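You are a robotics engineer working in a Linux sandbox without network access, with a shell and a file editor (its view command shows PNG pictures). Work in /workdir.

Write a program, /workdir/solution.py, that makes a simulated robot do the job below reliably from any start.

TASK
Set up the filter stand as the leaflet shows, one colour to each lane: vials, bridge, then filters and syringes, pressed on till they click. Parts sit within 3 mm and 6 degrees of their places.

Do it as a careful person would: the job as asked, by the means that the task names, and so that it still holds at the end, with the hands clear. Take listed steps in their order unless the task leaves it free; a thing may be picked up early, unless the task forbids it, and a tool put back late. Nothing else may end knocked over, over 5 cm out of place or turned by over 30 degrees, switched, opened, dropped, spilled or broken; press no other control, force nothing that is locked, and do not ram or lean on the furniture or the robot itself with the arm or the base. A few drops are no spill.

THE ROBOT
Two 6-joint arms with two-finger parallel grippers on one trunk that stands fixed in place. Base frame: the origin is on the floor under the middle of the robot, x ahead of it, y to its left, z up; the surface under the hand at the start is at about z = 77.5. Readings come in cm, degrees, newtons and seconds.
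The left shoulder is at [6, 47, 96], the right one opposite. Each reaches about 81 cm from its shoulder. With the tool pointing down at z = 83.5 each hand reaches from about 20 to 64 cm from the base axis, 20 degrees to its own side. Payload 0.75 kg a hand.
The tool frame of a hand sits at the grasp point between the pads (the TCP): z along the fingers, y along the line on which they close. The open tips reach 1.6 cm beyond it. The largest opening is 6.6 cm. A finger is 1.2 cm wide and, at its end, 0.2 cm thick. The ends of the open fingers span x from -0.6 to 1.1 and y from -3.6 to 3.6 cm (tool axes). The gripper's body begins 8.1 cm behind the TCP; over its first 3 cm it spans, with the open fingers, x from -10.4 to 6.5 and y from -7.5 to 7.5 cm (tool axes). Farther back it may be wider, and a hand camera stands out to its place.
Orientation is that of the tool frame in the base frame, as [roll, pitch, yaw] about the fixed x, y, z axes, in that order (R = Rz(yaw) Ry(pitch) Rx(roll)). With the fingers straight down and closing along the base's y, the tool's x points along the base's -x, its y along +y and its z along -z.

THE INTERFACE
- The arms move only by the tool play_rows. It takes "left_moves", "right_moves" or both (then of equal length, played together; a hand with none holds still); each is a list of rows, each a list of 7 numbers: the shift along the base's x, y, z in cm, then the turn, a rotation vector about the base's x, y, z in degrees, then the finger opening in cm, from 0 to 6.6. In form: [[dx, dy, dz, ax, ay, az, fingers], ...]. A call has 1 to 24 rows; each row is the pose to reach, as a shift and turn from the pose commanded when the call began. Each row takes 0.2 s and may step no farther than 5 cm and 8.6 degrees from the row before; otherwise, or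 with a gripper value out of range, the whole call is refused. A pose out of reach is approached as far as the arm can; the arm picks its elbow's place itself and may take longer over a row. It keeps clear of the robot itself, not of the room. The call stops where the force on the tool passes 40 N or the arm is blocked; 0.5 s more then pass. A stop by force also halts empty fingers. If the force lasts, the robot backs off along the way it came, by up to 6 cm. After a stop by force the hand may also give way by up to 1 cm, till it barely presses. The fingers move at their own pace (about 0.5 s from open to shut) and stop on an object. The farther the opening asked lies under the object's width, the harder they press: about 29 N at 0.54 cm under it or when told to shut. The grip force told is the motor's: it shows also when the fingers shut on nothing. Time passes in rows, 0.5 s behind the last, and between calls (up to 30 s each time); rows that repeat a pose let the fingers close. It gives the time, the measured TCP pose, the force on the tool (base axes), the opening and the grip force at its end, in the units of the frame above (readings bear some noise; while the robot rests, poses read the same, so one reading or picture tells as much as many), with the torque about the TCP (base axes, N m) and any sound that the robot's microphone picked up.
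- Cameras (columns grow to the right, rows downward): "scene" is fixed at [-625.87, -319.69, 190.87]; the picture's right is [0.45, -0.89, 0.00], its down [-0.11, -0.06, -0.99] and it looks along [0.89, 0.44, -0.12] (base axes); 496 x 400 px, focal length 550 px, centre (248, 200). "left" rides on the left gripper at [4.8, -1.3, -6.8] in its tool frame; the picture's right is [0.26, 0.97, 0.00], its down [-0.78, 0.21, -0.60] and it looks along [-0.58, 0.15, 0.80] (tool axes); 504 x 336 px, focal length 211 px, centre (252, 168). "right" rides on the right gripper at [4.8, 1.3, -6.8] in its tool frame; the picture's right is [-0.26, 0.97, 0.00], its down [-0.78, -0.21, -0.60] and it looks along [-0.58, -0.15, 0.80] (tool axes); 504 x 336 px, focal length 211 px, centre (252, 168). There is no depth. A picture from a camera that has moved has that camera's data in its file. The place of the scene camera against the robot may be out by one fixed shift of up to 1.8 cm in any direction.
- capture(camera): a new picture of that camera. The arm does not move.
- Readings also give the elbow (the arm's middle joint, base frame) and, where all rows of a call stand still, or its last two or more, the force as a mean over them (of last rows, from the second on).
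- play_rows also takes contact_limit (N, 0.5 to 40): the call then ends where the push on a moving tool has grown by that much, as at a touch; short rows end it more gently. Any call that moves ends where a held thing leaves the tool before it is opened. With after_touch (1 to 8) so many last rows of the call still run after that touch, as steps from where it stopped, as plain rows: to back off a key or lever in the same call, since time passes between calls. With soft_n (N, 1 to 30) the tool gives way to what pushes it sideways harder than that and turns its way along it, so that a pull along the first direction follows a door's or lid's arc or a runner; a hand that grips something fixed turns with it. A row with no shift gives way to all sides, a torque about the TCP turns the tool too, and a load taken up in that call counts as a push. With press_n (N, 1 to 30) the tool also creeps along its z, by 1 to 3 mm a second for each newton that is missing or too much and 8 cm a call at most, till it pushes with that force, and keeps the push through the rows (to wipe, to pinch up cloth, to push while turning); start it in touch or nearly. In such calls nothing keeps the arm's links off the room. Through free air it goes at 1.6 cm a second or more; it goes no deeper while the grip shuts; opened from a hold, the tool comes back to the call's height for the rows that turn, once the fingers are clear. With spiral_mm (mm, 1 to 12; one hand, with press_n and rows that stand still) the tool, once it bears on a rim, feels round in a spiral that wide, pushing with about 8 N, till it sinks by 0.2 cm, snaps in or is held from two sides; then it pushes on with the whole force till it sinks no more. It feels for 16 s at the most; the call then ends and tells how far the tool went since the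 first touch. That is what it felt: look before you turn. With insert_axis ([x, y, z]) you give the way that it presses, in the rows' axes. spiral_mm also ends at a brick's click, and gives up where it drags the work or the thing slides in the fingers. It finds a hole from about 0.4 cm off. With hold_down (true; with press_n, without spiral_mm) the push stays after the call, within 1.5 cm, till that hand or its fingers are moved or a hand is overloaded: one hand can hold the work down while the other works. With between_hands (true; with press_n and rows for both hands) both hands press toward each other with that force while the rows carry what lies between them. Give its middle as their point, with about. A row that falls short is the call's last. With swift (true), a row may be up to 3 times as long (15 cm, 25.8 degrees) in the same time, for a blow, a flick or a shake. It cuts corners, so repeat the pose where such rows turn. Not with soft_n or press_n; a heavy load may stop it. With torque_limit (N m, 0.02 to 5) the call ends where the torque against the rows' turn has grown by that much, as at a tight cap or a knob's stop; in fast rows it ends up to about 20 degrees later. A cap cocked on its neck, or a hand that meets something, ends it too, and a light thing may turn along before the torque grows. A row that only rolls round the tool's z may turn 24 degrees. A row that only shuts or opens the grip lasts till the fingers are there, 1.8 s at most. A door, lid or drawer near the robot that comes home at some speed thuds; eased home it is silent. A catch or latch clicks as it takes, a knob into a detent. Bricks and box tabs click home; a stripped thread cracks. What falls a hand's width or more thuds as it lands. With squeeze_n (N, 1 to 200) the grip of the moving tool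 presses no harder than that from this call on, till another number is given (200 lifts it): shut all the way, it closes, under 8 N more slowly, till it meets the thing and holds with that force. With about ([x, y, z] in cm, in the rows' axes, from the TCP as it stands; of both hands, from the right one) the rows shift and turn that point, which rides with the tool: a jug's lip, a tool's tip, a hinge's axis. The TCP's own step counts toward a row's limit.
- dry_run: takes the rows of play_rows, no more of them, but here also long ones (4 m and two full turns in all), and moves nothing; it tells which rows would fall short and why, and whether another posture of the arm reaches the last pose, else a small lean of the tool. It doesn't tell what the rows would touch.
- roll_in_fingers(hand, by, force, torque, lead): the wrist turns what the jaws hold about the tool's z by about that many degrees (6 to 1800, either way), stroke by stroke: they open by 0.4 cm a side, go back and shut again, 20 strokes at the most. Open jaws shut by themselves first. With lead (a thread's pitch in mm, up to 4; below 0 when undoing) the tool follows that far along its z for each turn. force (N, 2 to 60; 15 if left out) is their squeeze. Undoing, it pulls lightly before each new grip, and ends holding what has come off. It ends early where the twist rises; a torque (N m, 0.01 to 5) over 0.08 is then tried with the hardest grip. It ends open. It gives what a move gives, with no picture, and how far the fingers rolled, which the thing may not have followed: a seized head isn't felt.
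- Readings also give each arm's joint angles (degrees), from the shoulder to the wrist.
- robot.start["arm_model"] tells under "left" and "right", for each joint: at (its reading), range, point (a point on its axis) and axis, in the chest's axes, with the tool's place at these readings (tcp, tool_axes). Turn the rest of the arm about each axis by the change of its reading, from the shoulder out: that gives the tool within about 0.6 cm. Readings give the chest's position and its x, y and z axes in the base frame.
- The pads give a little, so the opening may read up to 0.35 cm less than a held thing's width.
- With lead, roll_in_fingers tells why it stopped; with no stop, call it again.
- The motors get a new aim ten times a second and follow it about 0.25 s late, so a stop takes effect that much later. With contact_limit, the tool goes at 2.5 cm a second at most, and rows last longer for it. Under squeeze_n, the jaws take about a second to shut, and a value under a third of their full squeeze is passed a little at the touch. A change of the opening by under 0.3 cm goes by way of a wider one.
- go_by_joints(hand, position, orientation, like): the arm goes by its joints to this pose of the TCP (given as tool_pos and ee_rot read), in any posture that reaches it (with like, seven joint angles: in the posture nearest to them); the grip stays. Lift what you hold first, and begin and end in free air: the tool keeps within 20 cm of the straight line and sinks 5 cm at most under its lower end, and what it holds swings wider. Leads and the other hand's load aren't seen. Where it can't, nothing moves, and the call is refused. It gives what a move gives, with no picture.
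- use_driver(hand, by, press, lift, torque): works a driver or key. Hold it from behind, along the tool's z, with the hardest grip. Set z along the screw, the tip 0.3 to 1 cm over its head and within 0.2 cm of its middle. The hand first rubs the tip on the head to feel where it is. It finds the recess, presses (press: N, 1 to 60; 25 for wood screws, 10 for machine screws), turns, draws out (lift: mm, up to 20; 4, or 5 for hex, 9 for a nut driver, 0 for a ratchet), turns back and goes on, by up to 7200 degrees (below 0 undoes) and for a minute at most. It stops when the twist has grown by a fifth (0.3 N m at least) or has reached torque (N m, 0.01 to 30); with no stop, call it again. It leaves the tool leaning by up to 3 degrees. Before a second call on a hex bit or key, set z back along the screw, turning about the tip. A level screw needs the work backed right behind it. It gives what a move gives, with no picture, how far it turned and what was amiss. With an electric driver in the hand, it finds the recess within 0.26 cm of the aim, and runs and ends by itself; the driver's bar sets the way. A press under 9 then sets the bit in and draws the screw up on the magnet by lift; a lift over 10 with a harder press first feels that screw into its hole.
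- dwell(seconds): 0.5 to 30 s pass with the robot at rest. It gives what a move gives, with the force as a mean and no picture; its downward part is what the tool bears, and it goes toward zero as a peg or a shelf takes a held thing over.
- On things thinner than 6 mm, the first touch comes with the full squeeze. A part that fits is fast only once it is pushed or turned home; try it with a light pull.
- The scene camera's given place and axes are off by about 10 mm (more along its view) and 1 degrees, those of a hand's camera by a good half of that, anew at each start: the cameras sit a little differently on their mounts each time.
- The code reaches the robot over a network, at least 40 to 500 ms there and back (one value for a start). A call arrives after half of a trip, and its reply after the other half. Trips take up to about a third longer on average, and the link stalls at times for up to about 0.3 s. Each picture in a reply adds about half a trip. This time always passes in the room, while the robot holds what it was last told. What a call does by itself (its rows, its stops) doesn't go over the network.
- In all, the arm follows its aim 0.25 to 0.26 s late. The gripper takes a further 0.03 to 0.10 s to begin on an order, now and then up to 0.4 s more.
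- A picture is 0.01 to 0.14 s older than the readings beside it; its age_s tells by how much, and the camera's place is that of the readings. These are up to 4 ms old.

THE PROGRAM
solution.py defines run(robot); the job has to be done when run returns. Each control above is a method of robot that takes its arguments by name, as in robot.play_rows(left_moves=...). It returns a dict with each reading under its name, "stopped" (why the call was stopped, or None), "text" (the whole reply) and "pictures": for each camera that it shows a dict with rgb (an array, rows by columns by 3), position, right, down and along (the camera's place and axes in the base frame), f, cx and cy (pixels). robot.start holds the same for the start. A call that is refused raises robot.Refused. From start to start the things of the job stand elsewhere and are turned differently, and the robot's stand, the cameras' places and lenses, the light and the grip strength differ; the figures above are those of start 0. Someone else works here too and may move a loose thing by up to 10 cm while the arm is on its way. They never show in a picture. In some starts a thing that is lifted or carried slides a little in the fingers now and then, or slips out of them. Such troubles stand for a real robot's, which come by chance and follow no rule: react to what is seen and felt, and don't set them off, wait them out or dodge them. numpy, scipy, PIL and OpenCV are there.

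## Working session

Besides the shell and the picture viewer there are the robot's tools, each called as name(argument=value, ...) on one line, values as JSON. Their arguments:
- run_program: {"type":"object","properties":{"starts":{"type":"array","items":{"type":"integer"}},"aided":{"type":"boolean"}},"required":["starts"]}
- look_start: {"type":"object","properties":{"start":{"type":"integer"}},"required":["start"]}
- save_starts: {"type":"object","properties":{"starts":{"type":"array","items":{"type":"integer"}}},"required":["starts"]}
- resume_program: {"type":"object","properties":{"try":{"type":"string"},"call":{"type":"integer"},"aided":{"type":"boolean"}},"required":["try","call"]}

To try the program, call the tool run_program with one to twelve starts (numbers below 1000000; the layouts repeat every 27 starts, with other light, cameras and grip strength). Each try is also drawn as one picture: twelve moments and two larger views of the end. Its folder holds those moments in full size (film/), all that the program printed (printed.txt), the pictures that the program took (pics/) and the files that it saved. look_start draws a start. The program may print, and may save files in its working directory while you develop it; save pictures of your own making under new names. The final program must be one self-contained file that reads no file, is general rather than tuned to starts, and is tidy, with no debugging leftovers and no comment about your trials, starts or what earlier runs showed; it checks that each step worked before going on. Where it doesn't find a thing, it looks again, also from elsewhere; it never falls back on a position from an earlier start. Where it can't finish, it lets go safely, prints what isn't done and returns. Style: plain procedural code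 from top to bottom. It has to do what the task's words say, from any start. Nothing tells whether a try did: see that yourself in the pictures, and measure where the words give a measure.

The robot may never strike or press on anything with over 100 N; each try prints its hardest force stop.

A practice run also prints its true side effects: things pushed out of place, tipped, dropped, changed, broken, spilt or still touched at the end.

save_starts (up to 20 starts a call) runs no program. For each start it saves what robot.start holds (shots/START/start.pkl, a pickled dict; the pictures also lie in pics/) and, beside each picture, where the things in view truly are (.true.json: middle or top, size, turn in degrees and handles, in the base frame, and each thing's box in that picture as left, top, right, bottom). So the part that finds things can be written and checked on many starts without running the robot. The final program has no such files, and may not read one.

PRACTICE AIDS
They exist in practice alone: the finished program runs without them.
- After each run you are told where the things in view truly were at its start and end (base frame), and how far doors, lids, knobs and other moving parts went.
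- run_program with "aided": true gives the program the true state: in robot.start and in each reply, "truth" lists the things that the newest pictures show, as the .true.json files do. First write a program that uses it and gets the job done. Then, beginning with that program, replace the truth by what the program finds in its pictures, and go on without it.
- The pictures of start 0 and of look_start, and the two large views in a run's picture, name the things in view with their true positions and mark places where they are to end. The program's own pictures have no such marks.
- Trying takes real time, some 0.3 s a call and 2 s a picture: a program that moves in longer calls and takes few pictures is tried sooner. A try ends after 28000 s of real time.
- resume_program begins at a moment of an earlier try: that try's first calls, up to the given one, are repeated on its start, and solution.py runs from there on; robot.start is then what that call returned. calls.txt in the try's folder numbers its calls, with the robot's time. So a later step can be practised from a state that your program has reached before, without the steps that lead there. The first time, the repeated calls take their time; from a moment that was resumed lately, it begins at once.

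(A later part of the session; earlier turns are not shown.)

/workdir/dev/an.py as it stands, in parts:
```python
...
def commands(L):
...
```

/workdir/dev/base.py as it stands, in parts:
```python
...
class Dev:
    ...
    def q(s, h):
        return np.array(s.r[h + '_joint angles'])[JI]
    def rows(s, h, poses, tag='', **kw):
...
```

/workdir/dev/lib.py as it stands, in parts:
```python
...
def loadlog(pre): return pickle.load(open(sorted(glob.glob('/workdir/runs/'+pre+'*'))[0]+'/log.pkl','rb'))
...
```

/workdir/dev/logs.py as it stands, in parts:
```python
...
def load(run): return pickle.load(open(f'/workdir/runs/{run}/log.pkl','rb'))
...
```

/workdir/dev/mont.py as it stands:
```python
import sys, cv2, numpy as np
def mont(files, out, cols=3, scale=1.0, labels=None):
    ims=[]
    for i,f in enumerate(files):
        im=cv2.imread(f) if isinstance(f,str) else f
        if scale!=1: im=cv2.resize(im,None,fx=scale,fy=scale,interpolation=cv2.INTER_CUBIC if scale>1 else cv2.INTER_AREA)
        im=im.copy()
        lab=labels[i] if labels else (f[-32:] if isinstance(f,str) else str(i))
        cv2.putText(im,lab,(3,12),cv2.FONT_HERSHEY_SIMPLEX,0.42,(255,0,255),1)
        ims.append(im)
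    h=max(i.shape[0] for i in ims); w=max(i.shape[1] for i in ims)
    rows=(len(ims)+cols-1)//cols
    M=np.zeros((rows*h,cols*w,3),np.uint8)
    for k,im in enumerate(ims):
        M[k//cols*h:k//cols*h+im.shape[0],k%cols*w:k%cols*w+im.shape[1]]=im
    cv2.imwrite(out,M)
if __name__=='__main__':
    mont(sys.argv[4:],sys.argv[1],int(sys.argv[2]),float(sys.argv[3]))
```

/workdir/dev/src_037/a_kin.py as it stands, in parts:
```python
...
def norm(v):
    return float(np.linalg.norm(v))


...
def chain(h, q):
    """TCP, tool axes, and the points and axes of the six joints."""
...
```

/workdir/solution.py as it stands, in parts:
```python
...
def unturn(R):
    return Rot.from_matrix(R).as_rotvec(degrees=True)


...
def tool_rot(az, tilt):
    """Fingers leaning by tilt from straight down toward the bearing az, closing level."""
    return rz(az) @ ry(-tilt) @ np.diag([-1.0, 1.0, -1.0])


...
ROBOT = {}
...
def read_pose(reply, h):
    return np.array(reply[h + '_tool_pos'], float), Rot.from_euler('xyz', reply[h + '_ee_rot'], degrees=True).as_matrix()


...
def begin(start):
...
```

```bash
cd /workdir && cat src/d_move.py dev/tail.py dev/s.sh dev/an.py dev/a3.py dev/x19.py; ls dev runs | tr '\n' ' '
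```

```text
# ---------------------------------------------------------------- driving the arms

ROBOT = {}
ARMS = {'left': {}, 'right': {}}
SOUNDS = []


def read_pose(reply, h):
    return np.array(reply[h + '_tool_pos'], float), Rot.from_euler('xyz', reply[h + '_ee_rot'], degrees=True).as_matrix()


def note(reply):
    for h, arm in ARMS.items():
        arm.update(q=joints(h, *read_pose(reply, h)), opening=reply[h + '_opening'])
    SOUNDS.extend(re.findall('snap|click|pop|thud', str(reply.get('heard'))))


def jaw(h):
    return true_pose(h, ARMS[h]['q'], ARMS[h]['cal'])


def friction(h, q):
    """How far each joint sags from its command, and the half width of the band in which it sticks."""
    p, R, points, axes = chain(h, q)
    reach = norm((p - 12 * R[:, 2] - points[0])[:2]) - 33
    low = np.array([-.2, -.1 + .02 * reach, 0, -.1, -.15, -.1])
    high = np.array([.2, 1.4 + .06 * reach, .85, .1, .25, .1])
    return (low + high) / 2, (high - low) / 2


def between(h, a, b, shift, angle):
    """Joint steps from a to b, none of which moves the tool by more than shift or angle."""
    n = max(1, int(np.ceil(abs(b - a).max() / 12)))
    while True:
        path = [a + (b - a) * k / n for k in range(n + 1)]
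        poses = [chain(h, q)[:2] for q in path]
        gaps = np.array([pose_gap(u, v) for u, v in zip(poses, poses[1:])])
        worst = max(np.linalg.norm(gaps[:, :3], axis=1).max() / shift, np.linalg.norm(gaps[:, 3:], axis=1).max() / angle)
        if worst <= 1:
            return path[1:]
        n = max(n + 1, int(n * worst))


def play(h, commands):
    """Plays joint commands as rows. Gives False if the arm was stopped on its way."""
    arm = ARMS[h]
    path = [q for a, b in zip([arm['command']] + commands, commands) for q in between(h, a, b, 4.8, 8.3)]
    for i in range(0, len(path), 24):
        p0, R0 = chain(h, arm['command'])[:2]
        poses = [chain(h, q)[:2] for q in path[i:i + 24]]
        rows = [[float(v) for v in (*(p - p0), *unturn(R @ R0.T), arm['grip'])] for p, R in poses]
        reply = ROBOT['it'].play_rows(**{h + '_moves': rows})
        note(reply)
        arm['command'] = path[i:i + 24][-1]
        if reply['stopped'] or 'out of reach' in reply['text'] or norm(read_pose(reply, h)[0] - poses[-1][0]) > 9:
            arm.update(command=arm['q'].copy(), lead=np.zeros(6), exact=False)
            return False
    return True


def follow(h, path):
    """Takes the arm through these joint readings, commanding ahead by sag and friction."""
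    arm = ARMS[h]
    commands = []
    for last, q in zip([arm['q']] + path, path):
        arm['lead'] = np.clip(arm['lead'] + (q - last) / .06, -1, 1)
        sag, band = friction(h, q)
        commands.append(q - sag + arm['lead'] * band)
    return play(h, commands + commands[-1:])


def straight(h, start, goal, step):
    """Joint readings along the straight line between two poses of the jaws."""
    gap = pose_gap(start, goal)
    n = int(np.ceil(max(norm(gap[:3]) / step, norm(gap[3:]) / 5, .1)))
    return [aim(h, *nudge(start, gap * k / n), ARMS[h]['cal']) for k in range(1, n + 1)]


def glide(h, goal, step=1.5):
    return follow(h, straight(h, jaw(h), goal, step))


def synchronise(h):
    """Makes the commanded pose known again, which it isn't at the start or after a stop."""
    arm = ARMS[h]
    q = arm['q'] - friction(h, arm['q'])[0]
    p, R = chain(h, q)[:2]
    try:
        reply = ROBOT['it'].go_by_joints(hand=h, position=p.tolist(), like=np.insert(q, 2, 0).tolist(),
                                         orientation=Rot.from_matrix(R).as_euler('xyz', degrees=True).tolist())
    except ROBOT['it'].Refused:
        return
    note(reply)
    arm.update(command=q, lead=np.zeros(6), exact=not reply['stopped'])


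def inch(h, dq, rows=2):
    """A small step of single joints from the last command; the others rest amid their friction."""
    arm = ARMS[h]
    lead = np.where(abs(dq) > .02, np.sign(dq), 0)
    start = arm['command'] + (lead - arm['lead']) * friction(h, arm['q'])[1] * [.8, .85, .58, .8, .8, .8]
    arm['lead'] = lead
    return play(h, [start + dq * k / rows for k in range(1, rows + 1)] + [start + dq])


def levers(h, point):
    """How far a point that rides with the tool goes for a degree of each joint."""
    p, R, points, axes = chain(h, ARMS[h]['q'])
    return np.radians(np.cross(axes, point - points)).T


def centre(h, offset, spot, tolerance):
    """Brings a point given in the jaw frame over a spot, where the shoulder alone will lower it."""
    for _ in range(5):
        p, R = jaw(h)
        point = p + R @ offset
        J = levers(h, point)
        miss = spot - point
        miss = miss[:2] - J[:2, 1] * miss[2] / J[2, 1]
        if norm(miss) < tolerance:
            return True
        A = J[:2, [0, 2]] - np.outer(J[:2, 1], J[2, [0, 2]]) / J[2, 1]
        dq = np.linalg.solve(A.T @ A + .004 * np.eye(2), A.T @ miss)
        dq = np.clip(dq * (abs(dq) * np.linalg.norm(A, axis=0) > .5 * tolerance), -.5, .5) * [.9, .75]
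        if not inch(h, np.array([dq[0], 0, dq[1], 0, 0, 0])):
            break
    return False


def sink(h, depth):
    """Lowers the tool by the shoulder alone, which pushes straight down and not aside."""
    dq = depth / -levers(h, jaw(h)[0])[2, 1]
    return inch(h, np.array([0, dq, 0, 0, 0, 0]), int(np.ceil(depth / .2)))


def swung(h, pose, rise):
    """The pose from which the shoulder alone lowers the jaws by rise to the given one."""
    q = aim(h, *pose, ARMS[h]['cal'])
    return true_pose(h, q - [0, np.degrees(rise / norm((pose[0] - shoulder(h))[:2])), 0, 0, 0, 0], ARMS[h]['cal'])


def set_grip(h, opening):
    ARMS[h]['grip'] = opening
    inch(h, np.zeros(6), 3)
    if opening > 0 and abs(ARMS[h]['opening'] - opening) > .3:
        inch(h, np.zeros(6), 3)


# ---- dev only
import pickle, time, traceback, copy
np.set_printoptions(precision=2, suppress=True, linewidth=200)
LOG, TRACE = [], []
def say(*a): TRACE.append('%3d %s' % (len(LOG) - 1, ' '.join(str(v) for v in a)))
class Spy:
    def __init__(s, r): s.r = r; s.start = r.start; s.Refused = r.Refused; LOG.append(('start', {}, dict(r.start)))
    def __getattr__(s, name):
        def f(**kw):
            if len(LOG) > 1500: raise RuntimeError('too many calls')
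            try: r = getattr(s.r, name)(**kw)
            except s.r.Refused as e: say('REFUSED', name, e); raise
            LOG.append((name, kw, dict(r)))
            if name != 'capture':
                old = {h: dict(a) for h, a in ARMS.items()}; n0 = len(SOUNDS); note(r); del SOUNDS[n0:]
                LOG[-1][2]['state'] = {n: where(n) for n in known() if root(n) in ARMS}
                for h in ARMS: ARMS[h].update(old[h])
            if r.get('stopped') or r.get('heard') or 'out of reach' in r['text']: say('   !!', name, r.get('stopped'), r.get('heard'), 'REACH' * ('out of reach' in r['text']))
            return r
        return f
def _traced(fname):
    g = globals()[fname]
    def f(*a, **k):
        t = time.process_time(); say(' ' * _traced.d + fname, *[v for v in a if isinstance(v, (str, float, int))]); _traced.d += 1
        try: r = g(*a, **k)
        finally: _traced.d -= 1
        n = len(TRACE)
        if fname in ('look', 'survey'):
            LOG[-1][2]['belief'] = copy.deepcopy(({n: (t['on'], t['pose']) for n, t in THINGS.items()}, {h: {k: v for k, v in a.items() if k != 'picture'} for h, a in ARMS.items()}, COV.copy(), BARE.copy()))
        out = ''.join(sorted(''.join(w[0] for w in n.split()) + ' ' for n in r)) if isinstance(r, set) else ' '.join(''.join(w[0] for w in n.split()) + '!' * (not v) for n, v in r.items() if v is not None) if isinstance(r, dict) else '' if fname == 'survey' else [v for v in r if isinstance(v, (str, float, int))] if isinstance(r, tuple) else r
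        if TRACE[-1].split()[1] == fname and '->' not in TRACE[-1]: TRACE[-1] += ' -> %s' % (out,)
        else: say(' ' * _traced.d + fname, '->', out)
        return r
    globals()[fname] = f
_traced.d = 0
for _f in 'survey look take fit_part deliver lower set_down snap_in put_away search press_again lay_down'.split():
    if _f in globals() and _f != 'put': _traced(_f)
_travel = travel
def travel(h, pose):
    r = _travel(h, pose)
    if not r: say('   travel FAILED', h, pose[0])
    return r
_take = take
def take(h, name, twist, hold):
    g = applied(where(name), twist, hold['pose']); say('  plan', h, name, 'at', where(name)[0], 'tilt %.0f az %.0f' % (np.degrees(np.arccos(-g[1][2, 2])), bearing(np.cross(g[1][:, 1], UP))))
    return _take(h, name, twist, hold)
_put = put
def put(name, on, pose, sigma):
    if on is None and 'belief' in str([k for r in LOG[:30] for k in r[2]]): say('   put', name, pose[0], 'was', where(name)[0] if THINGS[name]['pose'] is not None else None)
    _put(name, on, pose, sigma)
_run = run
def run(robot):
    try: _run(Spy(robot))
    except Exception: traceback.print_exc(); TRACE.append(traceback.format_exc())
    finally:
        pickle.dump(LOG, open('log.pkl', 'wb')); open('trace.txt', 'w').write('\n'.join(TRACE) + '\n')
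        print('calls', len(LOG), 'cpu %.0f' % time.process_time(), 'heard', [r.get('heard') for n, k, r in LOG if r.get('heard')])
#!/bin/bash
grep -v "plan_route\|best_order" /workdir/runs/*$1/trace.txt | awk -v a=$2 -v b=$3 '$1>=a && $1<=b' | grep -v "deliver -> None" | sed 's/  */ /g; s/look right/lr/; s/look left/ll/' | cut -c1-150| tr '\n' '|'; echo
exec(open('/workdir/dev/lib.py').read())
def restore(L,i):
    begin(L[0][2])
    for j in range(i,-1,-1):
        if 'belief' in L[j][2]:
            T,A,C=L[j][2]['belief'][:3]
            for n,(on,pose) in T.items(): THINGS[n].update(on=on,pose=pose)
            for h in A: ARMS[h].update(pickle.loads(pickle.dumps(A[h])))
            COV[:]=C; return j
def tr(r,name):
    k=THINGS[name]['kind']; p=r['state'][name][0] if name in r.get('state',{}) else where(name)[0]
    c=[x for x in r.get('truth',[]) if TN.get(x['name'])==k]
    return min(c,key=lambda x:norm(p-np.r_[x['centre'][:2],x['foot_top_z'][0]])) if c else None
if __name__=='__main__' and len(sys.argv)>2 and sys.argv[0].endswith('an.py'):
    L=loadlog(sys.argv[1])
    for span_ in sys.argv[2:]:
      a,b=map(int,span_.split('-')); lastq={}
      for i in range(a,b+1):
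        n,kw,r=L[i]; restore(L,i)
        if n=='capture': print(i,'capture'); continue
        h='left' if 'left_moves' in kw or kw.get('hand')=='left' else 'right'
        q=joints(h,*read_pose(r,h)); s='%d %s %2d dq %s F %s op %.2f'%(i,h[0],len(kw.get(h+'_moves',[])),q-lastq.get(h,q),np.round(r[h+'_wrist_force']),r[h+'_opening']); lastq[h]=q
        for name,p in r['state'].items():
            if THINGS[seat(name)[0]]['pose'] is None: continue
            g=seat_pose(seat(name)); s+=' | est %s tilt %.1f'%(p[0]-g[0],np.degrees(np.arccos(min(1,p[1][2,2]))))
            x=tr(r,name); st=[y for y in r.get('truth',[]) if y['name']=='filter stand']; st=st or [y for y in alltruth(L[:i]) if y['name']=='filter stand'][-1:]
            if x and st:
                c=THINGS[name]['colour']; gx=np.array(st[0]['centre'][:2])+rz(bearing(where('stand')[1][:,0]))[:2,0]*(LANES[c] if c is not None else 0)
                z0={'vial':.65,'bridge':7.1,'filter':9.95,'syringe':12.08}[THINGS[name]['kind']]+TABLE
                s+=' true %s t%s'%(np.r_[x['centre'][:2]-gx,x['foot_top_z'][0]-z0],x['tilt'])
        print(s.replace('[ ','[').replace('  ',' ').replace('  ',' '),r.get('heard') or '')
def commands(L):
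    cmd={h:read_pose(L[0][2],h) for h in ARMS}; out={}
    for i,(n,kw,r) in enumerate(L):
        if n=='go_by_joints': cmd[kw['hand']]=(np.array(kw['position']),Rot.from_euler('xyz',kw['orientation'],degrees=True).as_matrix())
        if n=='play_rows':
            for h in ARMS:
                if h+'_moves' in kw:
                    w=np.array(kw[h+'_moves'][-1]); cmd[h]=(cmd[h][0]+w[:3],turn(w[3:6])@cmd[h][1]); out[i]=(h,joints(h,*cmd[h]),joints(h,*read_pose(r,h)),len(kw[h+'_moves']))
    return out
def scatter(x,y,c=None,label='',xl=None,yl=None,w=400,hh=300):
    im=np.full((hh,w,3),255,np.uint8); xl=xl or (min(x),max(x)); yl=yl or (min(y),max(y))
    X=lambda a,b:(int(35+(a-xl[0])/(xl[1]-xl[0])*(w-45)),int(hh-20-(b-yl[0])/(yl[1]-yl[0])*(hh-40)))
    for lim,ax in((xl,0),(yl,1)):
        st=min([s for s in(.01,.02,.05,.1,.2,.5,1,2,5,10,20,50) if (lim[1]-lim[0])/s<9])
        for v in np.arange(np.ceil(lim[0]/st)*st,lim[1],st):
            a,b=(X(v,yl[0]),X(v,yl[1])) if ax==0 else (X(xl[0],v),X(xl[1],v)); cv2.line(im,a,b,(150,)*3 if abs(v)<1e-9 else (225,)*3); cv2.putText(im,'%g'%round(v,3),(a[0]-10,a[1]+14) if ax==0 else (2,a[1]+4),0,.35,(0,0,0))
    c=np.zeros(len(x)) if c is None else np.array(c,float); C=cv2.applyColorMap((255*(c-c.min())/(np.ptp(c)+1e-9)).astype(np.uint8),cv2.COLORMAP_JET)[:,0]
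    for a,b,k in zip(x,y,C): cv2.circle(im,X(a,b),2,k.tolist(),-1)
    cv2.putText(im,label,(40,14),0,.45,(0,0,0)); return im
exec(open('/workdir/dev/an.py').read())
ims=[];lab=[]
for spec in sys.argv[3:]:
  run,calls=spec.split(':'); L=loadlog(run)
  for i in map(int,calls.split(',')):
    while L[i][0]!='capture': i+=1
    restore(L,i); h=L[i][1]['camera']; pic=picture(h,L[i][2]['pictures'][h]); ARMS[h]['q']=pic['q']
    ims.append(overlay(pic,2 if float(sys.argv[2])>1 else 1)); lab.append(run.split('start')[-1]+':'+str(i))
mont(ims,'/workdir/view/a.png',int(sys.argv[1]),float(sys.argv[2])/(2 if float(sys.argv[2])>1 else 1),lab)


# ---- dev only: lets chosen parts go in mid-carry
DROP = {}
_travel0 = travel
def travel(h, pose):
    if 'rng' not in DROP and 'stand' in known():
        rng = DROP['rng'] = np.random.default_rng(int(abs(where('stand')[0][0]) * 1000))
        DROP['names'] = [COLOURS[rng.integers(4)] + ' ' + kind for kind in DROP_KINDS if kind != 'bridge'] + ['bridge'] * ('bridge' in DROP_KINDS)
    name = carried(h)
    if name in DROP.get('names', []):
        DROP['names'].remove(name)
        stops = find_way(h, aim(h, *pose, ARMS[h]['cal']))
        if stops:
            path = eased(h, stops); n = max(1, int(len(path) * DROP['rng'].uniform(.05, .9)))
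            follow(h, path[:n]); say('DROP', name, where(name)[0])
            ARMS[h]['grip'] = ARMS[h]['opening'] + 1.0; inch(h, np.zeros(6), 4); set_grip(h, 0)
            ARMS[h].update(command=ARMS[h]['q'].copy(), lead=np.zeros(6), exact=False)
            return False
    return _travel0(h, pose)
dev: a2.py a3.py a4.py an.py ba.py base.py beliefs.py body_run.py c1.pkl c1.py d1.py d10.py d11.py d12.py d13.py d14.py d15.py d16.py d2.py d3.py d4.py d5.py d6.py d7.py d8.py d9.py dims.pkl dims.py e1.py e2.py e3.py e4.py e5.py e6.py ed.py f1.py f2.py f3.py f4.py f5.py f6.py fake.py ffit.pkl ffit.py ffit0.pkl h1.py h2.py h3.py h4.py hue.py kfit.py kin.py lay.pkl lay2.py layouts.py lib.py logs.py m1.py m2.py mk.sh mon.pkl mont.py ov.py p1.py p2.py p3.py p4.py p5.py p6.py p7.py p8.py p9.py par.sh r1.py r2.py r3.py res.py s.sh s1.py show.py src_025 src_036 src_037 stiff.py t1.py t10.py t11.py t12.py t2.py t3.py t4.py t5.py t6.py t7.py t8.py t9.py tail.py v_base.py wrap.py x1.py x10.py x11.py x12.py x13.py x14.py x15.py x16.py x17.py x18.py x19.py x2.py x3.py x4.py x5.py x6.py x7.py x8.py x9.py x_base.py x_vis.py z1.py z2.py z3.py  runs: 002_start1 004_start0 005_start0 006_start1 006_start5 007_start1 008_start1 009_start1 010_start5 011_start5 012_start5 013_start5 014_start5 015_start5 016_start5 017_start5 018_start5 019_start5 020_start5 021_start5 022_start33 022_start37 023_start27 023_start29 023_start31 023_start34 023_start35 023_start38 023_start40 023_start45 023_start49 023_start51 024_start3 025_start55 025_start56 025_start58 025_start60 025_start73 026_start3 027_start109 027_start112 027_start114 027_start115 027_start116 027_start118 027_start119 027_start121 027_start122 027_start127 027_start131 027_start134 028_start112 029_start112 030_start131 031_start131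 032_start131 033_start112 034_start112 035_start131 036_start131 037_start135 037_start137 037_start138 037_start140 037_start144 037_start150 037_start151 037_start152 037_start153 037_start155 037_start156 037_start157 038_start162 038_start163 038_start165 038_start166 038_start168 038_start170 038_start173 038_start175 039_start189 039_start190 039_start192 039_start194 039_start195 039_start196 039_start197 
```

```bash
cd /workdir && cat dev/lib.py | head -40; dev/s.sh 039_start196 60 330
```

```text
import sys,glob,pickle,time,os
import numpy as np
sys.path.insert(0,'/workdir/dev')
from mont import mont
for f in sorted(glob.glob('/workdir/src/*.py')): exec(compile(open(f).read(),f,'exec'))
np.set_printoptions(precision=2, suppress=True, linewidth=220)
TN={'filter stand':'stand','port bridge':'bridge','collecting vial':'vial','disc filter':'filter','sample syringe':'syringe','filter block':'filter block','syringe block':'syringe block'}
def loadlog(pre): return pickle.load(open(sorted(glob.glob('/workdir/runs/'+pre+'*'))[0]+'/log.pkl','rb'))
def alltruth(L):
    T={}
    for n,kw,r in L:
        for x in r.get('truth',[]): T[x['name'],round(x['centre'][0]/1.5),round(x['centre'][1]/1.5)]=x
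    return list(T.values())
def overlay(pic,s=2,names=None):
    im=cv2.resize(cv2.cvtColor((255*(pic['img']/255.)**.8).astype(np.uint8),cv2.COLOR_RGB2BGR),None,fx=s,fy=s,interpolation=cv2.INTER_CUBIC)
    items=[(finger_outline(pic.get('op',ARMS[pic['hand']]['opening'])),invert(ARMS[pic['hand']]['camera']))]
    for name in names or known():
        rel=relation(pic,name)[0]; items.append((viewer(pic,name)(rel),rel))
    for E,rel in items:
        for p in project(E[0]@rel[1].T+rel[0],pic['lens']):
            if np.abs(p).max()<2000: cv2.circle(im,(int((p[0]+.5)*s),int((p[1]+.5)*s)),1 if s>1 else 0,(255,0,255),-1)
    return cv2.rotate(im,cv2.ROTATE_180)
 61 ll yellow vial -> s b rv gv bv| 63 ll yellow vial -> gv bv| 65 lr yellow vial -> yf gf fb| 67 lr yellow vial -> b rf yf gf bf fb| 69 lr yellow vial -> s b rf yf gf bf fb| 71 lr yellow vial -> s b gs| 73 lr yellow vial -> s b rf yf gf bf ys gs bs fb sb| 75 lr yellow vial -> s rf yf gf bf ys gs bs fb sb| 77 lr yellow vial -> b rf yf gf bf fb| 78 search -> True| 78 deliver yellow vial| 78 plan left yellow vial at [34.17 9.65 79.06] tilt 12 az -62| 78 take left yellow vial| 79 ll yellow vial -> s b yv gs| 81 ll yellow vial -> s b yv gs| 88 take -> True| 88 fit_part left yellow vial| 91 ll yellow vial -> yv| 92 set_down left yellow vial 0.0 -> True| 95 fit_part -> True| 95 ll yellow vial -> yv| 96 deliver yellow vial| 98 plan right yellow vial at [32.91 7.95 78.79] tilt 38 az 180| 98 take right yellow vial|100 lr yellow vial -> yv gv|102 lr yellow vial -> yv gv|104 !! play_rows None None REACH|105 take -> False|105 deliver blue vial|108 plan left blue vial at [41.08 32.46 77.47] tilt 20 az -140|108 take left blue vial|110 ll blue vial -> s yv gv bv|112 ll blue vial -> s yv gv bv|117 take -> True|117 fit_part left blue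 vial|119 ll stand -> s b bv|121 ll blue vial -> s bv|122 set_down left blue vial 1.25|122 lower left blue vial 0.35 -> True|129 set_down -> True|131 fit_part -> True|131 ll blue vial -> s b bv|132 deliver green vial|132 plan left green vial at [32.68 21.36 77.48] tilt 20 az -164|132 take left green vial|134 ll green vial -> b yv gv|136 ll green vial -> b yv gv|141 take -> True|141 fit_part left green vial|143 ll stand -> s gv|145 ll green vial -> s gv bv|146 set_down left green vial 1.25|146 lower left green vial 0.35 -> True|153 set_down -> True|155 fit_part -> True|155 ll green vial -> s gv bv|156 deliver red vial|156 plan left red vial at [58.92 30.37 77.86] tilt 55 az -100|156 take left red vial|158 ll red vial -> s b rv yv gv bv|160 ll red vial -> s b rv yv gv bv|165 take -> True|165 fit_part left red vial|167 ll stand -> s rv rs ys gs bs sb|169 ll red vial -> s rv rs ys! gs bs sb|170 set_down left red vial 1.25|170 lower left red vial 0.35 -> True|178 set_down -> True|180 fit_part -> True|180 ll red vial -> s rv rs ys gs sb|181 deliver yellow vial|182 plan right yellow vial at [32.94 7.98 78.91] tilt 38 az 180|182 take right yellow vial|184 lr yellow vial -> yv|186 lr yellow vial -> yv|188 !! play_rows None None REACH|189 take -> False|189 deliver yellow vial|192 plan left yellow vial at [32.94 7.98 78.92] tilt 38 az 180|192 take left yellow vial|194 ll yellow vial -> b yv|196 ll yellow vial -> b yv|198 !! play_rows None None REACH|199 take -> False|199 deliver yellow vial|199 plan left yellow vial at [32.94 7.97 78.92] tilt 30 az 180|199 take left yellow vial|201 ll yellow vial -> b yv|203 ll yellow vial -> yv|205 !! play_rows None None REACH|206 take -> False|
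```

```bash
cd /workdir && dev/s.sh 039_start189 240 480 | cut -c1-6000
```

```text
241 lr red filter -> yf rs ys gs bs sb|243 lr red filter -> yf bf rs ys fb|245 ll red filter -> |247 ll red filter -> s b rv yv gv|249 ll red filter -> s b rv yv gv gs sb|251 ll red filter -> s b rs ys gs bs sb|253 ll red filter -> s b yv yf gf bf rs ys fb sb|254 search -> True|254 deliver red filter|254 plan left red filter at [47.71 10.44 81.88] tilt 7 az -88|254 take left red filter|255 ll red filter -> s b rf yf rs ys bs sb|257 ll red filter -> s b rf ys gs bs sb|269 take -> True|269 fit_part left red filter|269 travel FAILED left [45.62 27.79 83.72]|269 travel FAILED left [45.62 27.79 83.72]|269 travel FAILED left [45.62 27.79 83.72]|269 travel FAILED left [45.62 27.79 83.72]|269 travel FAILED left [45.62 27.79 83.72]|269 travel FAILED left [45.62 27.79 83.72]|269 fit_part -> False|269 put_away left red filter|269 lay_down left red filter|269 travel FAILED left [50. 28. 84.81]|269 travel FAILED left [54. 28. 84.81]|269 travel FAILED left [38. 12. 84.81]|269 travel FAILED left [46. 28. 84.81]|273 lay_down -> None|273 put_away -> None|273 search red filter|274 ll red filter -> |276 ll red filter -> s rv! gs|278 ll red filter -> s b yv! yf gf bf fb|280 ll red filter -> s b yv! gv! yf gf bf rs ys gs bs fb sb|282 ll red filter -> s b rs ys sb|284 ll red filter -> s! gs|286 ll red filter -> b rv!|288 lr red filter -> yf|290 lr red filter -> rs ys gs bs sb|292 lr red filter -> yf gf bf rs ys gs bs fb sb|294 lr red filter -> s b rv! yv! gv gf rs ys gs bs fb sb|296 lr red filter -> s rv! rs ys gs bs sb|298 lr red filter -> yf rs ys gs bs sb|300 lr red filter -> yf bf rs ys fb|301 search -> True|301 deliver green filter|301 plan left green filter at [30.73 0.35 78.49] tilt 25 az -28|301 take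 left green filter|302 ll green filter -> rf gf bf ys gs bs fb sb|304 ll green filter -> rf gf ys gs bs fb sb|311 take -> True|311 fit_part left green filter|312 ll stand -> s! b! gf|314 ll stand -> s! b! gv! gf|316 ll stand -> s! b! gf gs|317 search stand|318 ll stand -> rf gf|320 ll stand -> s! b! rv! yv! rf gf gs|322 ll stand -> s! b yv! yf gf bf fb|324 ll stand -> s b gv! rf yf gf bf ys bs fb|325 search -> True|327 ll green filter -> b! bv! gf|328 snap_in left green filter 0.75|328 lower left green filter 1.35 -> False|345 snap_in -> False|347 ll stand -> s! b! gf|349 ll stand -> s! b! gv! gf|351 ll stand -> s b! gf gs|353 ll green filter -> b! bv! gf|354 snap_in left green filter 0.75|354 lower left green filter 1.35 -> False|368 snap_in -> False|370 ll stand -> s! b! gf|372 ll stand -> s! b! gv! gf|374 ll stand -> s b! gf gs|376 ll green filter -> b! bv! gf|377 snap_in left green filter 0.75|377 lower left green filter 1.35 -> False|387 snap_in -> False|389 ll stand -> b! bv gf|391 ll stand -> s! b! gv! bv gf gs sb|393 ll stand -> s! b! gv! bv gf|394 search stand|395 ll stand -> rf gf|397 ll stand -> s b! rv! yv! rf gf gs|398 search -> True|400 ll green filter -> b! bv! gf|401 snap_in left green filter 0.75|401 lower left green filter 1.35 -> False|409 snap_in -> False|411 ll stand -> s! b! gf|413 ll stand -> s! b! gv! gf|415 ll stand -> s b gf|417 ll green filter -> b! bv gf|418 snap_in left green filter 0.75|418 lower left green filter 1.35|426 !! play_rows None snap |426 lower -> True|426 snap_in -> True|428 fit_part -> True|428 ll green filter -> b bv gf|429 deliver blue filter|429 plan left blue filter at [34.41 -9.4 78.46] tilt 36 az -28|429 take left blue filter|430 ll blue filter -> s gv bv yf bf rs ys bs fb sb|432 ll blue filter -> s yf bf rs ys bs fb sb|437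 take -> True|437 fit_part left blue filter|438 ll stand -> b gf bf|440 ll blue filter -> b gf bf|441 snap_in left blue filter 0.75|441 lower left blue filter 1.35|453 !! play_rows None snap |453 lower -> True|453 snap_in -> True|455 fit_part -> True|455 ll blue filter -> b gf bf|456 deliver yellow filter|456 plan left yellow filter at [ 36.26 -14.29 78.46] tilt 36 az -36|456 take left yellow filter|457 ll yellow filter -> yf rs gs sb|459 ll yellow filter -> yf rs fb sb|466 take -> True|466 fit_part left yellow filter|467 ll stand -> s b! yf gf|469 ll stand -> s b gv! bv yf|471 ll yellow filter -> b! yf bf|472 snap_in left yellow filter 0.75|472 lower left yellow filter 1.35 -> False|
```

```bash
cd /workdir && cat > dev/q1.py <<'E'
exec(open('/workdir/dev/an.py').read())
L=loadlog('039_start196')
for i in (104,188,198,205):
    n,kw,r=L[i]; h='left' if 'left_moves' in kw else 'right'
    print(i,h,len(kw[h+'_moves']),r[h+'_joint angles'],r[h+'_tool_pos'],r[h+'_ee_rot']); print(r['text'][:400].replace('\n',' | '))
E
python3 dev/q1.py; python3 dev/a3.py 3 1 039_start189:253,255,257,274,312,322
```

```text
104 right 10 [81.5, 56.3, 0.0, 52.3, -40.5, 75.1, -87.2] [26.78, 7.43, 82.56] [173.2, -38.4, 3.2]
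time_s: 221.1 | left_tool_pos: [21.21, 32.0, 107.58] | left_ee_rot: [175.6, 1.6, 135.8] | left_wrist_force: [4.5, -4.3, 1.7] | left_wrist_torque: [-0.15, -0.05, -0.04] | left_opening: 3.94 | left_finger_force: 0.1 | left_joint angles: [48.9, -28.4, 0.0, 114.1, -4.5, 93.1, 4.4] | left_elbow: [0.1, 53.8, 125.22] | right_tool_pos: [26.78, 7.43, 82.56] | right_ee_rot: [173.2, -38.4, 3.2] | right_wrist_force: [-0.1, 3.4, 3.
188 right 10 [81.2, 56.6, 0.0, 52.4, -40.9, 75.2, -87.1] [27.16, 7.14, 82.25] [172.5, -38.6, 3.3]
time_s: 381.0 | left_tool_pos: [21.13, 32.18, 107.69] | left_ee_rot: [175.6, 1.5, 135.3] | left_wrist_force: [4.0, -4.2, 1.6] | left_wrist_torque: [-0.12, -0.16, 0.02] | left_opening: 3.65 | left_finger_force: 0.1 | left_joint angles: [48.7, -28.7, 0.0, 114.1, -4.5, 93.5, 3.6] | left_elbow: [-0.12, 53.89, 125.19] | right_tool_pos: [27.16, 7.14, 82.25] | right_ee_rot: [172.5, -38.6, 3.3] | right_wrist_force: [-4.3, -19.
198 left 10 [78.9, 26.5, 0.0, 110.2, -57.9, 49.1, -65.8] [26.68, 7.83, 83.32] [-176.5, -41.1, -8.0]
time_s: 419.1 | left_tool_pos: [26.68, 7.83, 83.32] | left_ee_rot: [-176.5, -41.1, -8.0] | left_wrist_force: [-1.4, -1.0, 4.8] | left_wrist_torque: [0.21, -0.1, 0.21] | left_opening: 4.64 | left_finger_force: 0.1 | left_joint angles: [78.9, 26.5, 0.0, 110.2, -57.9, 49.1, -65.8] | left_elbow: [9.6, 28.61, 120.19] | left hand out of reach, approached as far as the arm can: row 3 (row 3: the arm would meet the robot's
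205 left 10 [74.5, 28.1, 0.0, 108.4, -48.0, 44.2, -76.6] [27.49, 8.25, 81.07] [-176.4, -32.5, -7.7]
time_s: 445.3 | left_tool_pos: [27.49, 8.25, 81.07] | left_ee_rot: [-176.4, -32.5, -7.7] | left_wrist_force: [-3.3, 9.6, 3.9] | left_wrist_torque: [0.22, -0.02, 0.18] | left_opening: 4.83 | left_finger_force: 0.1 | left_joint angles: [74.5, 28.1, 0.0, 108.4, -48.0, 44.2, -76.6] | left_elbow: [11.2, 28.31, 119.69] | left hand out of reach, approached as far as the arm can: row 5 (row 5: the arm would meet the robot'
```

View /workdir/view/a.png

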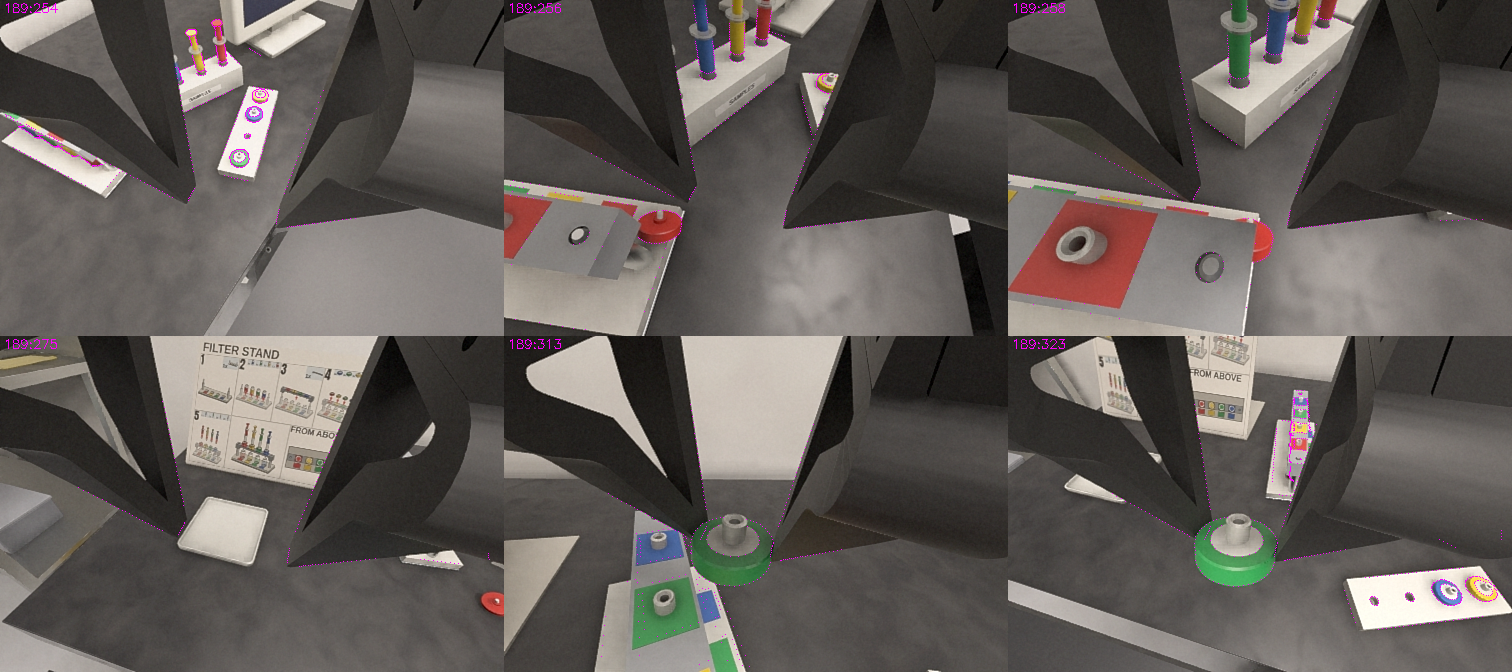

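```bash
cd /workdir && cat > dev/q2.py <<'E'
exec(open('/workdir/dev/an.py').read())
for d in sorted(glob.glob('/workdir/runs/0[23]*')):
    if not os.path.exists(d+'/log.pkl'): continue
    try: L=pickle.load(open(d+'/log.pkl','rb'))
    except Exception as e: continue
    for i,(n,kw,r) in enumerate(L):
        t=r.get('text','') if isinstance(r,dict) else ''
        if 'out of reach' in t:
            h='left' if 'left_moves' in kw else 'right'
            s=[x for x in t.split('\n') if 'out of reach' in x][0]
            print(d[-13:],i,h,r[h+'_tool_pos'],r[h+'_ee_rot'],s[55:200])
        if r.get('stopped') and not d.split('/')[-1].startswith(('038','039')):
            h='left' if 'left_moves' in kw else 'right'
            prev=[j for j in range(i) if L[j][0]=='play_rows' and h+'_moves' in L[j][1] and L[j][1][h+'_moves'][-1][6]>0]
            print('STOP',d[-13:],i,h,r['stopped'][:40],r[h+'_tool_pos'],'calls since grip',i-prev[-1] if prev else None,'t since',round(r['time_s']-L[prev[-1]][2]['time_s'],1) if prev else None)
E
python3 dev/q2.py | cut -c1-260 | tail -50
```

```text
Traceback (most recent call last):
  File "/workdir/dev/q2.py", line 6, in <module>
    for i,(n,kw,r) in enumerate(L):
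          ^^^^^^^^
ValueError: not enough values to unpack (expected 3, got 2)
```

```bash
cd /workdir && sed -i "s#runs/0\[23\]\*#runs/0[23]*#; s#    for i,(n,kw,r) in enumerate(L):#    if len(L[0])!=3: continue\n    for i,(n,kw,r) in enumerate(L):#" dev/q2.py && python3 dev/q2.py | cut -c1-260 | tail -50
```

```text
STOP /027_start109 358 right stopped in row 24 (right hand): the arm  [54.96, -40.25, 102.05] calls since grip 32 t since 46.0
STOP /027_start109 360 right stopped in row 4 (right hand): the arm w [54.65, -39.78, 101.67] calls since grip 34 t since 48.2
STOP /027_start109 362 right stopped in row 5 (right hand): the arm w [53.73, -40.16, 101.49] calls since grip 36 t since 50.5
STOP /027_start109 434 right stopped in row 19 (right hand): the arm  [51.35, -38.4, 99.22] calls since grip 34 t since 61.2
STOP /027_start109 436 right stopped in row 4 (right hand): the arm w [53.37, -39.01, 95.09] calls since grip 36 t since 63.5
STOP /027_start118 1279 right stopped in row 10 (right hand): the arm  [14.62, -37.94, 117.29] calls since grip 454 t since 885.7
STOP /027_start118 1281 right stopped in row 3 (right hand): the arm w [14.26, -38.53, 117.66] calls since grip 456 t since 888.3
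/027_start118 1282 right [13.88, -38.58, 117.4] [171.7, 34.2, -147.6] an: row 2 (row 2: the arm can't take that pose from this posture; short by 0.6 cm and 2.0 degrees)
STOP /027_start118 1285 right stopped in row 7 (right hand): the arm w [11.63, -41.99, 115.29] calls since grip 460 t since 897.3
STOP /027_start118 1287 right stopped in row 3 (right hand): the arm w [11.94, -42.49, 115.23] calls since grip 462 t since 900.1
STOP /027_start118 1289 right stopped in row 3 (right hand): the arm w [12.67, -42.88, 115.44] calls since grip 464 t since 902.4
STOP /027_start118 1464 right stopped in row 16 (right hand): the held [37.18, -46.79, 119.62] calls since grip 639 t since 1246.1
STOP /027_start118 2194 right stopped in row 9 (right hand): the arm w [15.04, -37.76, 117.2] calls since grip 620 t since 1220.5
STOP /027_start118 2254 right stopped in row 13 (right hand): the held [43.87, -21.36, 106.82] calls since grip 680 t since 1338.1
/027_start118 2403 left [51.88, -6.63, 92.88] [176.0, 36.8, 139.7] n: row 1 (row 1: the arm is stretched; short by 0.3 cm and 0.0 degrees)
STOP /027_start134 867 left stopped in row 4 (left hand): the held t [25.6, 23.93, 106.5] calls since grip 399 t since 734.3
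STOP /037_start137 147 left stopped in row 24 (left hand): the held  [40.45, 6.87, 90.03] calls since grip 3 t since 9.7
/039_start194 125 left [32.97, 24.55, 79.63] [178.0, -38.5, 37.5] n: row 1 (row 1: the arm would meet the robot's body; short by 0.5 cm and 1.0 degrees)
/039_start194 126 left [32.96, 24.55, 79.63] [178.0, -38.5, 37.5] n: row 1 (row 1: the arm would meet the robot's body; short by 0.6 cm and 1.0 degrees)
/039_start194 127 left [32.96, 24.55, 79.64] [178.0, -38.5, 37.5] n: row 1 (row 1: the arm would meet the robot's body; short by 0.6 cm and 1.0 degrees)
/039_start196 104 right [26.78, 7.43, 82.56] [173.2, -38.4, 3.2] an: row 3 (row 3: the arm would meet the robot's body; short by 0.7 cm and 0.0 degrees)
/039_start196 188 right [27.16, 7.14, 82.25] [172.5, -38.6, 3.3] an: row 4 (row 4: the arm would meet the robot's body; short by 0.8 cm and 0.0 degrees)
/039_start196 198 left [26.68, 7.83, 83.32] [-176.5, -41.1, -8.0] n: row 3 (row 3: the arm would meet the robot's body; short by 0.8 cm and 0.0 degrees)
/039_start196 205 left [27.49, 8.25, 81.07] [-176.4, -32.5, -7.7] n: row 5 (row 5: the arm would meet the robot's body; short by 0.5 cm and 0.0 degrees)
```

```bash
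cd /workdir && cat > dev/q3.py <<'E'
exec(open('/workdir/dev/an.py').read())
for run,idx in (('039_start194',(123,124,125,128,129)),('039_start196',(104,188,198,205))):
  L=loadlog(run); C=commands(L)
  for i in idx:
    n,kw,r=L[i]
    if i not in C: continue
    h,qc,q,_=C[i]; p,R,P,A=chain(h,qc)
    print(i,h,'cmd',qc,'read',q,'tcp',p,'elbow',P[2],'wrist',P[3],'housing',p+R@[-10.4,0,-11],'cam',p+R@[6,0,-8]); print([x for x in r['text'].split('\n') if 'out of reach' in x])
E
python3 dev/q3.py
```

```text
123 left cmd [ 62.07  24.13 123.4  -53.54  50.16 -41.13] read [ 60.45  24.86 123.22 -53.58  50.5  -40.55] tcp [32.35 23.64 79.94] elbow [ 14.29  31.36 120.94] wrist [21.84 17.14 95.63] housing [19.92 15.29 82.15] cam [31.97 23.79 89.93]
[]
124 left cmd [ 62.29  24.13 123.4  -53.54  50.16 -41.13] read [ 60.46  24.85 123.23 -53.57  50.5  -40.54] tcp [32.26 23.54 79.94] elbow [ 14.23  31.33 120.94] wrist [21.72 17.07 95.63] housing [19.79 15.23 82.15] cam [31.88 23.68 89.93]
[]
125 left cmd [ 62.13  25.26 123.4  -53.54  50.16 -41.13] read [ 60.47  24.84 123.26 -53.64  50.46 -40.56] tcp [32.17 23.89 79.3 ] elbow [ 14.5   30.92 120.59] wrist [21.8  17.13 94.97] housing [19.75 15.52 81.48] cam [31.88 23.87 89.29]
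["left hand out of reach, approached as far as the arm can: row 1 (row 1: the arm would meet the robot's body; short by 0.5 cm and 1.0 degrees)"]
128 left cmd [ 62.13  27.53 123.34 -53.46  50.13 -41.21] read [ 60.5   24.83 123.25 -53.61  50.48 -40.57] tcp [31.85 24.46 78.01] elbow [ 14.95  30.07 119.85] wrist [21.78 17.16 93.64] housing [19.47 16.01 80.15] cam [31.76 24.1  88.01]
[]
129 left cmd [ 62.13  20.84 122.76 -49.89  53.16 -46.66] read [ 61.99  20.07 122.89 -49.94  53.17 -46.53] tcp [32.17 23.67 82.02] elbow [ 13.59  32.64 121.92] wrist [21.91 16.91 97.77] housing [19.77 15.3  84.3 ] cam [31.96 23.65 92.02]
[]
104 right cmd [ 79.76  59.58  50.96 -42.08  71.82 -85.79] read [ 81.54  56.39  52.17 -40.51  75.18 -87.19] tcp [28.8   7.69 80.15] elbow [ 11.13 -18.57 106.05] wrist [16.13  9.07 95.52] housing [13.79  8.18 82.02] cam [28.36  8.4  90.11]
["right hand out of reach, approached as far as the arm can: row 3 (row 3: the arm would meet the robot's body; short by 0.7 cm and 0.0 degrees)"]
188 right cmd [ 79.71  59.42  50.66 -42.21  72.21 -86.04] read [ 81.2   56.67  52.35 -40.82  75.25 -87.13] tcp [28.92  7.71 80.51] elbow [ 11.15 -18.61 106.14] wrist [16.19  9.12 95.84] housing [13.9   8.22 82.32] cam [28.44  8.43 90.47]
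["right hand out of reach, approached as far as the arm can: row 4 (row 4: the arm would meet the robot's body; short by 0.8 cm and 0.0 degrees)"]
198 left cmd [ 76.49  31.78 108.49 -62.8   45.2  -61.5 ] read [ 78.95  26.51 110.22 -57.9   49.09 -65.78] tcp [28.55  7.11 80.33] elbow [ 10.87  26.72 118.37] wrist [15.35  8.07 95.29] housing [13.55  8.63 81.69] cam [27.72  6.92 90.29]
["left hand out of reach, approached as far as the arm can: row 3 (row 3: the arm would meet the robot's body; short by 0.8 cm and 0.0 degrees)"]
205 left cmd [ 73.45  30.65 107.05 -50.82  41.7  -74.3 ] read [ 74.48  28.1  108.45 -47.92  44.22 -76.63] tcp [28.53  7.34 79.9 ] elbow [ 11.82  27.43 118.77] wrist [17.56  8.08 96.58] housing [13.87  8.84 83.37] cam [29.11  7.01 89.87]
["left hand out of reach, approached as far as the arm can: row 5 (row 5: the arm would meet the robot's body; short by 0.5 cm and 0.0 degrees)"]
```

View /workdir/start0/pics/000_scene.png

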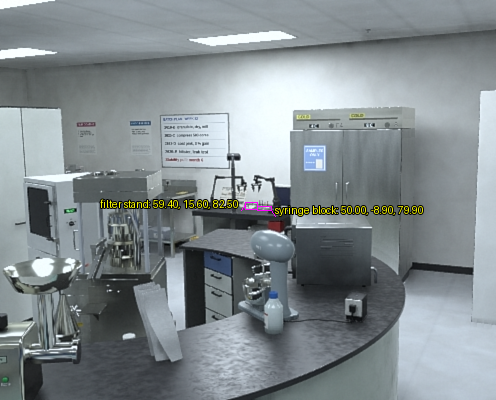

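```bash
cd /workdir && cat > dev/x20.py <<'E'


def run(robot):
    ROBOT['it'] = robot
    begin(robot.start)
    for h in ('left',):
        p0, R0 = read_pose(robot.start, h)
        for x, y in [(x, y) for y in (0, 8, 15, 25, 35) for x in (8, 12, 16, 19, 22, 25, 28)] + [(x, y) for y in (45, 60) for x in (24, 27, 30)]:
            R = tool_rot(90 if y < 40 else 0, 0)
            rows = [[float(v) for v in (*(np.array([x, y, z]) - p0), *unturn(R @ R0.T), 0)] for z in [100] + list(np.arange(92, 74, -1.0))]
            try:
                r = robot.dry_run(left_moves=rows)
            except robot.Refused as e:
                print(x, y, 'refused', e); continue
            t = r['text'] if isinstance(r, dict) else str(r)
            if (x, y) == (16, 15): print(t)
            m = re.findall(r'row (\d+): ([^;]*); short by ([\d.]+)', t)
            print(x, y, [(94 - int(a), b[-12:], c) for a, b, c in m[:2]])
E
cat src/*.py dev/x20.py > solution.py
```

```text
(no output)
```

run_program(starts=[3], aided=true)

```text
start 3: the program ran to its end; ended at 7 s after 41 calls; force stops 0; side effects: none; picture: runs/040_start3/film.png
truly, at the start (base frame, cm): filter stand middle [45.8, 24.5, 82.5], turned -111.0 degrees; port bridge middle [29.1, 36.9, 79.3], turned 105.0 degrees; collecting vial middle [45.0, 63.2, 80.3], turned -80.0 degrees; collecting vial middle [60.3, 33.6, 80.3], turned -176.0 degrees; collecting vial middle [45.7, 43.4, 80.3], turned 140.0 degrees; collecting vial middle [63.3, 17.4, 80.3], turned 72.0 degrees; disc filter middle [34.2, -1.8, 79.9], turned -63.0 degrees; sample syringe middle [50.3, -12.1, 84.4], turned -108.0 degrees; disc filter middle [38.9, -11.0, 79.9], turned -63.0 degrees; sample syringe middle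 [51.9, -7.2, 84.4], turned -108.0 degrees; disc filter middle [31.9, 2.9, 79.9], turned -63.0 degrees; sample syringe middle [55.1, 2.7, 84.4], turned -108.0 degrees; disc filter middle [36.6, -6.4, 79.9], turned -63.0 degrees; sample syringe middle [53.5, -2.2, 84.4], turned -108.0 degrees; filter block middle [35.4, -4.1, 78.5], turned -63.0 degrees; syringe block middle [52.7, -4.7, 79.9], turned -108.0 degrees
truly, at the end (base frame, cm): filter stand middle [45.8, 24.5, 82.5], turned -111.0 degrees; port bridge middle [29.1, 36.9, 79.3], turned 105.0 degrees; collecting vial middle [45.0, 63.2, 80.3], turned -80.0 degrees; collecting vial middle [60.3, 33.6, 80.3], turned -176.0 degrees; collecting vial middle [45.7, 43.4, 80.3], turned 140.0 degrees; collecting vial middle [63.3, 17.4, 80.3], turned 72.0 degrees; disc filter middle [34.2, -1.8, 79.9], turned -63.0 degrees; sample syringe middle [50.3, -12.1, 84.4], turned -108.0 degrees; disc filter middle [38.9, -11.0, 79.9], turned -63.0 degrees; sample syringe middle [51.9, -7.2, 84.4], turned -108.0 degrees; disc filter middle [31.9, 2.9, 79.9], turned -63.0 degrees; sample syringe middle [55.1, 2.7, 84.4], turned -108.0 degrees; disc filter middle [36.6, -6.4, 79.9], turned -63.0 degrees; sample syringe middle [53.5, -2.2, 84.4], turned -108.0 degrees; filter block middle [35.4, -4.1, 78.5], turned -63.0 degrees; syringe block middle [52.7, -4.7, 79.9], turned -108.0 degrees
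8 0 [(93, 'he shoulder)', '0.7')]
12 0 [(84, "robot's body", '0.7')]
16 0 [(84, "robot's body", '0.7')]
19 0 [(84, "robot's body", '0.7')]
22 0 [(82, "robot's body", '0.9')]
25 0 [(75, "robot's body", '0.8')]
28 0 []
8 8 [(93, 'he shoulder)', '0.5')]
12 8 [(84, "robot's body", '0.7')]
16 8 [(84, "robot's body", '0.7')]
19 8 [(84, "robot's body", '0.7')]
22 8 [(82, "robot's body", '0.9')]
25 8 [(75, "robot's body", '0.8')]
28 8 []
8 15 [(93, 'he shoulder)', '0.3')]
12 15 [(84, "robot's body", '0.7')]
left hand would fall short: row 10, 11, 12, 13, 14, 15, 16, 17, 18, 19 (row 10: the arm would meet the robot's body; short by 0.7 cm and 0.0 degrees; no clear posture reaches the last pose from here)
16 15 [(84, "robot's body", '0.7')]
19 15 [(84, "robot's body", '0.7')]
22 15 [(82, "robot's body", '0.9')]
25 15 [(75, "robot's body", '0.8')]
28 15 []
8 25 [(84, "robot's body", '0.7')]
12 25 [(84, "robot's body", '0.7')]
16 25 [(84, "robot's body", '0.7')]
19 25 [(84, "robot's body", '0.7')]
22 25 [(82, "robot's body", '0.9')]
25 25 [(75, "robot's body", '0.8')]
28 25 []
8 35 [(89, "robot's body", '0.9')]
12 35 [(86, "robot's body", '0.6')]
16 35 [(84, "robot's body", '0.7')]
19 35 [(84, "robot's body", '0.7')]
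22 35 [(82, "robot's body", '0.9')]
25 35 [(75, "robot's body", '0.8')]
28 35 []
24 45 []
27 45 []
30 45 []
24 60 []
27 60 []
30 60 []
```

```bash
cd /workdir && cat > dev/q4.py <<'E'
exec(open('/workdir/dev/an.py').read())
for d in sorted(glob.glob('/workdir/runs/0[23]*')):
    if not os.path.exists(d+'/log.pkl') or d.split('/')[-1][:3] not in ('023','025','027','037','038','039'): continue
    L=pickle.load(open(d+'/log.pkl','rb'))
    if len(L[0])!=3: continue
    last={}; out=[]
    for i,(n,kw,r) in enumerate(L):
        for x in r.get('truth',[]):
            if x['name'] in ('filter stand','filter block','syringe block'):
                c=np.array(x['centre'][:2])
                if x['name'] in last and norm(c-last[x['name']])>.4: out.append('%s@%d %.1f'%(x['name'],i,norm(c-last[x['name']])))
                last[x['name']]=c
    tr=open(d+'/trace.txt').read().split('\n')
    puts=[]
    for t in tr:
        m=re.match(r'\s*(\d+)\s+put (.*?) \[(.*?)\] was \[(.*?)\]',t)
        if m:
            a,b=(np.array(m.group(k).split(),float) for k in (3,4))
            if norm(a-b)>1.5 and int(m.group(1))>30: puts.append('%s@%s %.1f'%(m.group(2),m.group(1),norm(a-b)))
    print(d[-12:],len(L),out[:6],puts[:4])
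E
python3 dev/q4.py | cut -c1-220
```

```text
Traceback (most recent call last):
  File "/workdir/dev/q4.py", line 13, in <module>
    tr=open(d+'/trace.txt').read().split('\n')
       ~~~~^^^^^^^^^^^^^^^^
FileNotFoundError: [Errno 2] No such file or directory: '/workdir/runs/023_start27/trace.txt'
```

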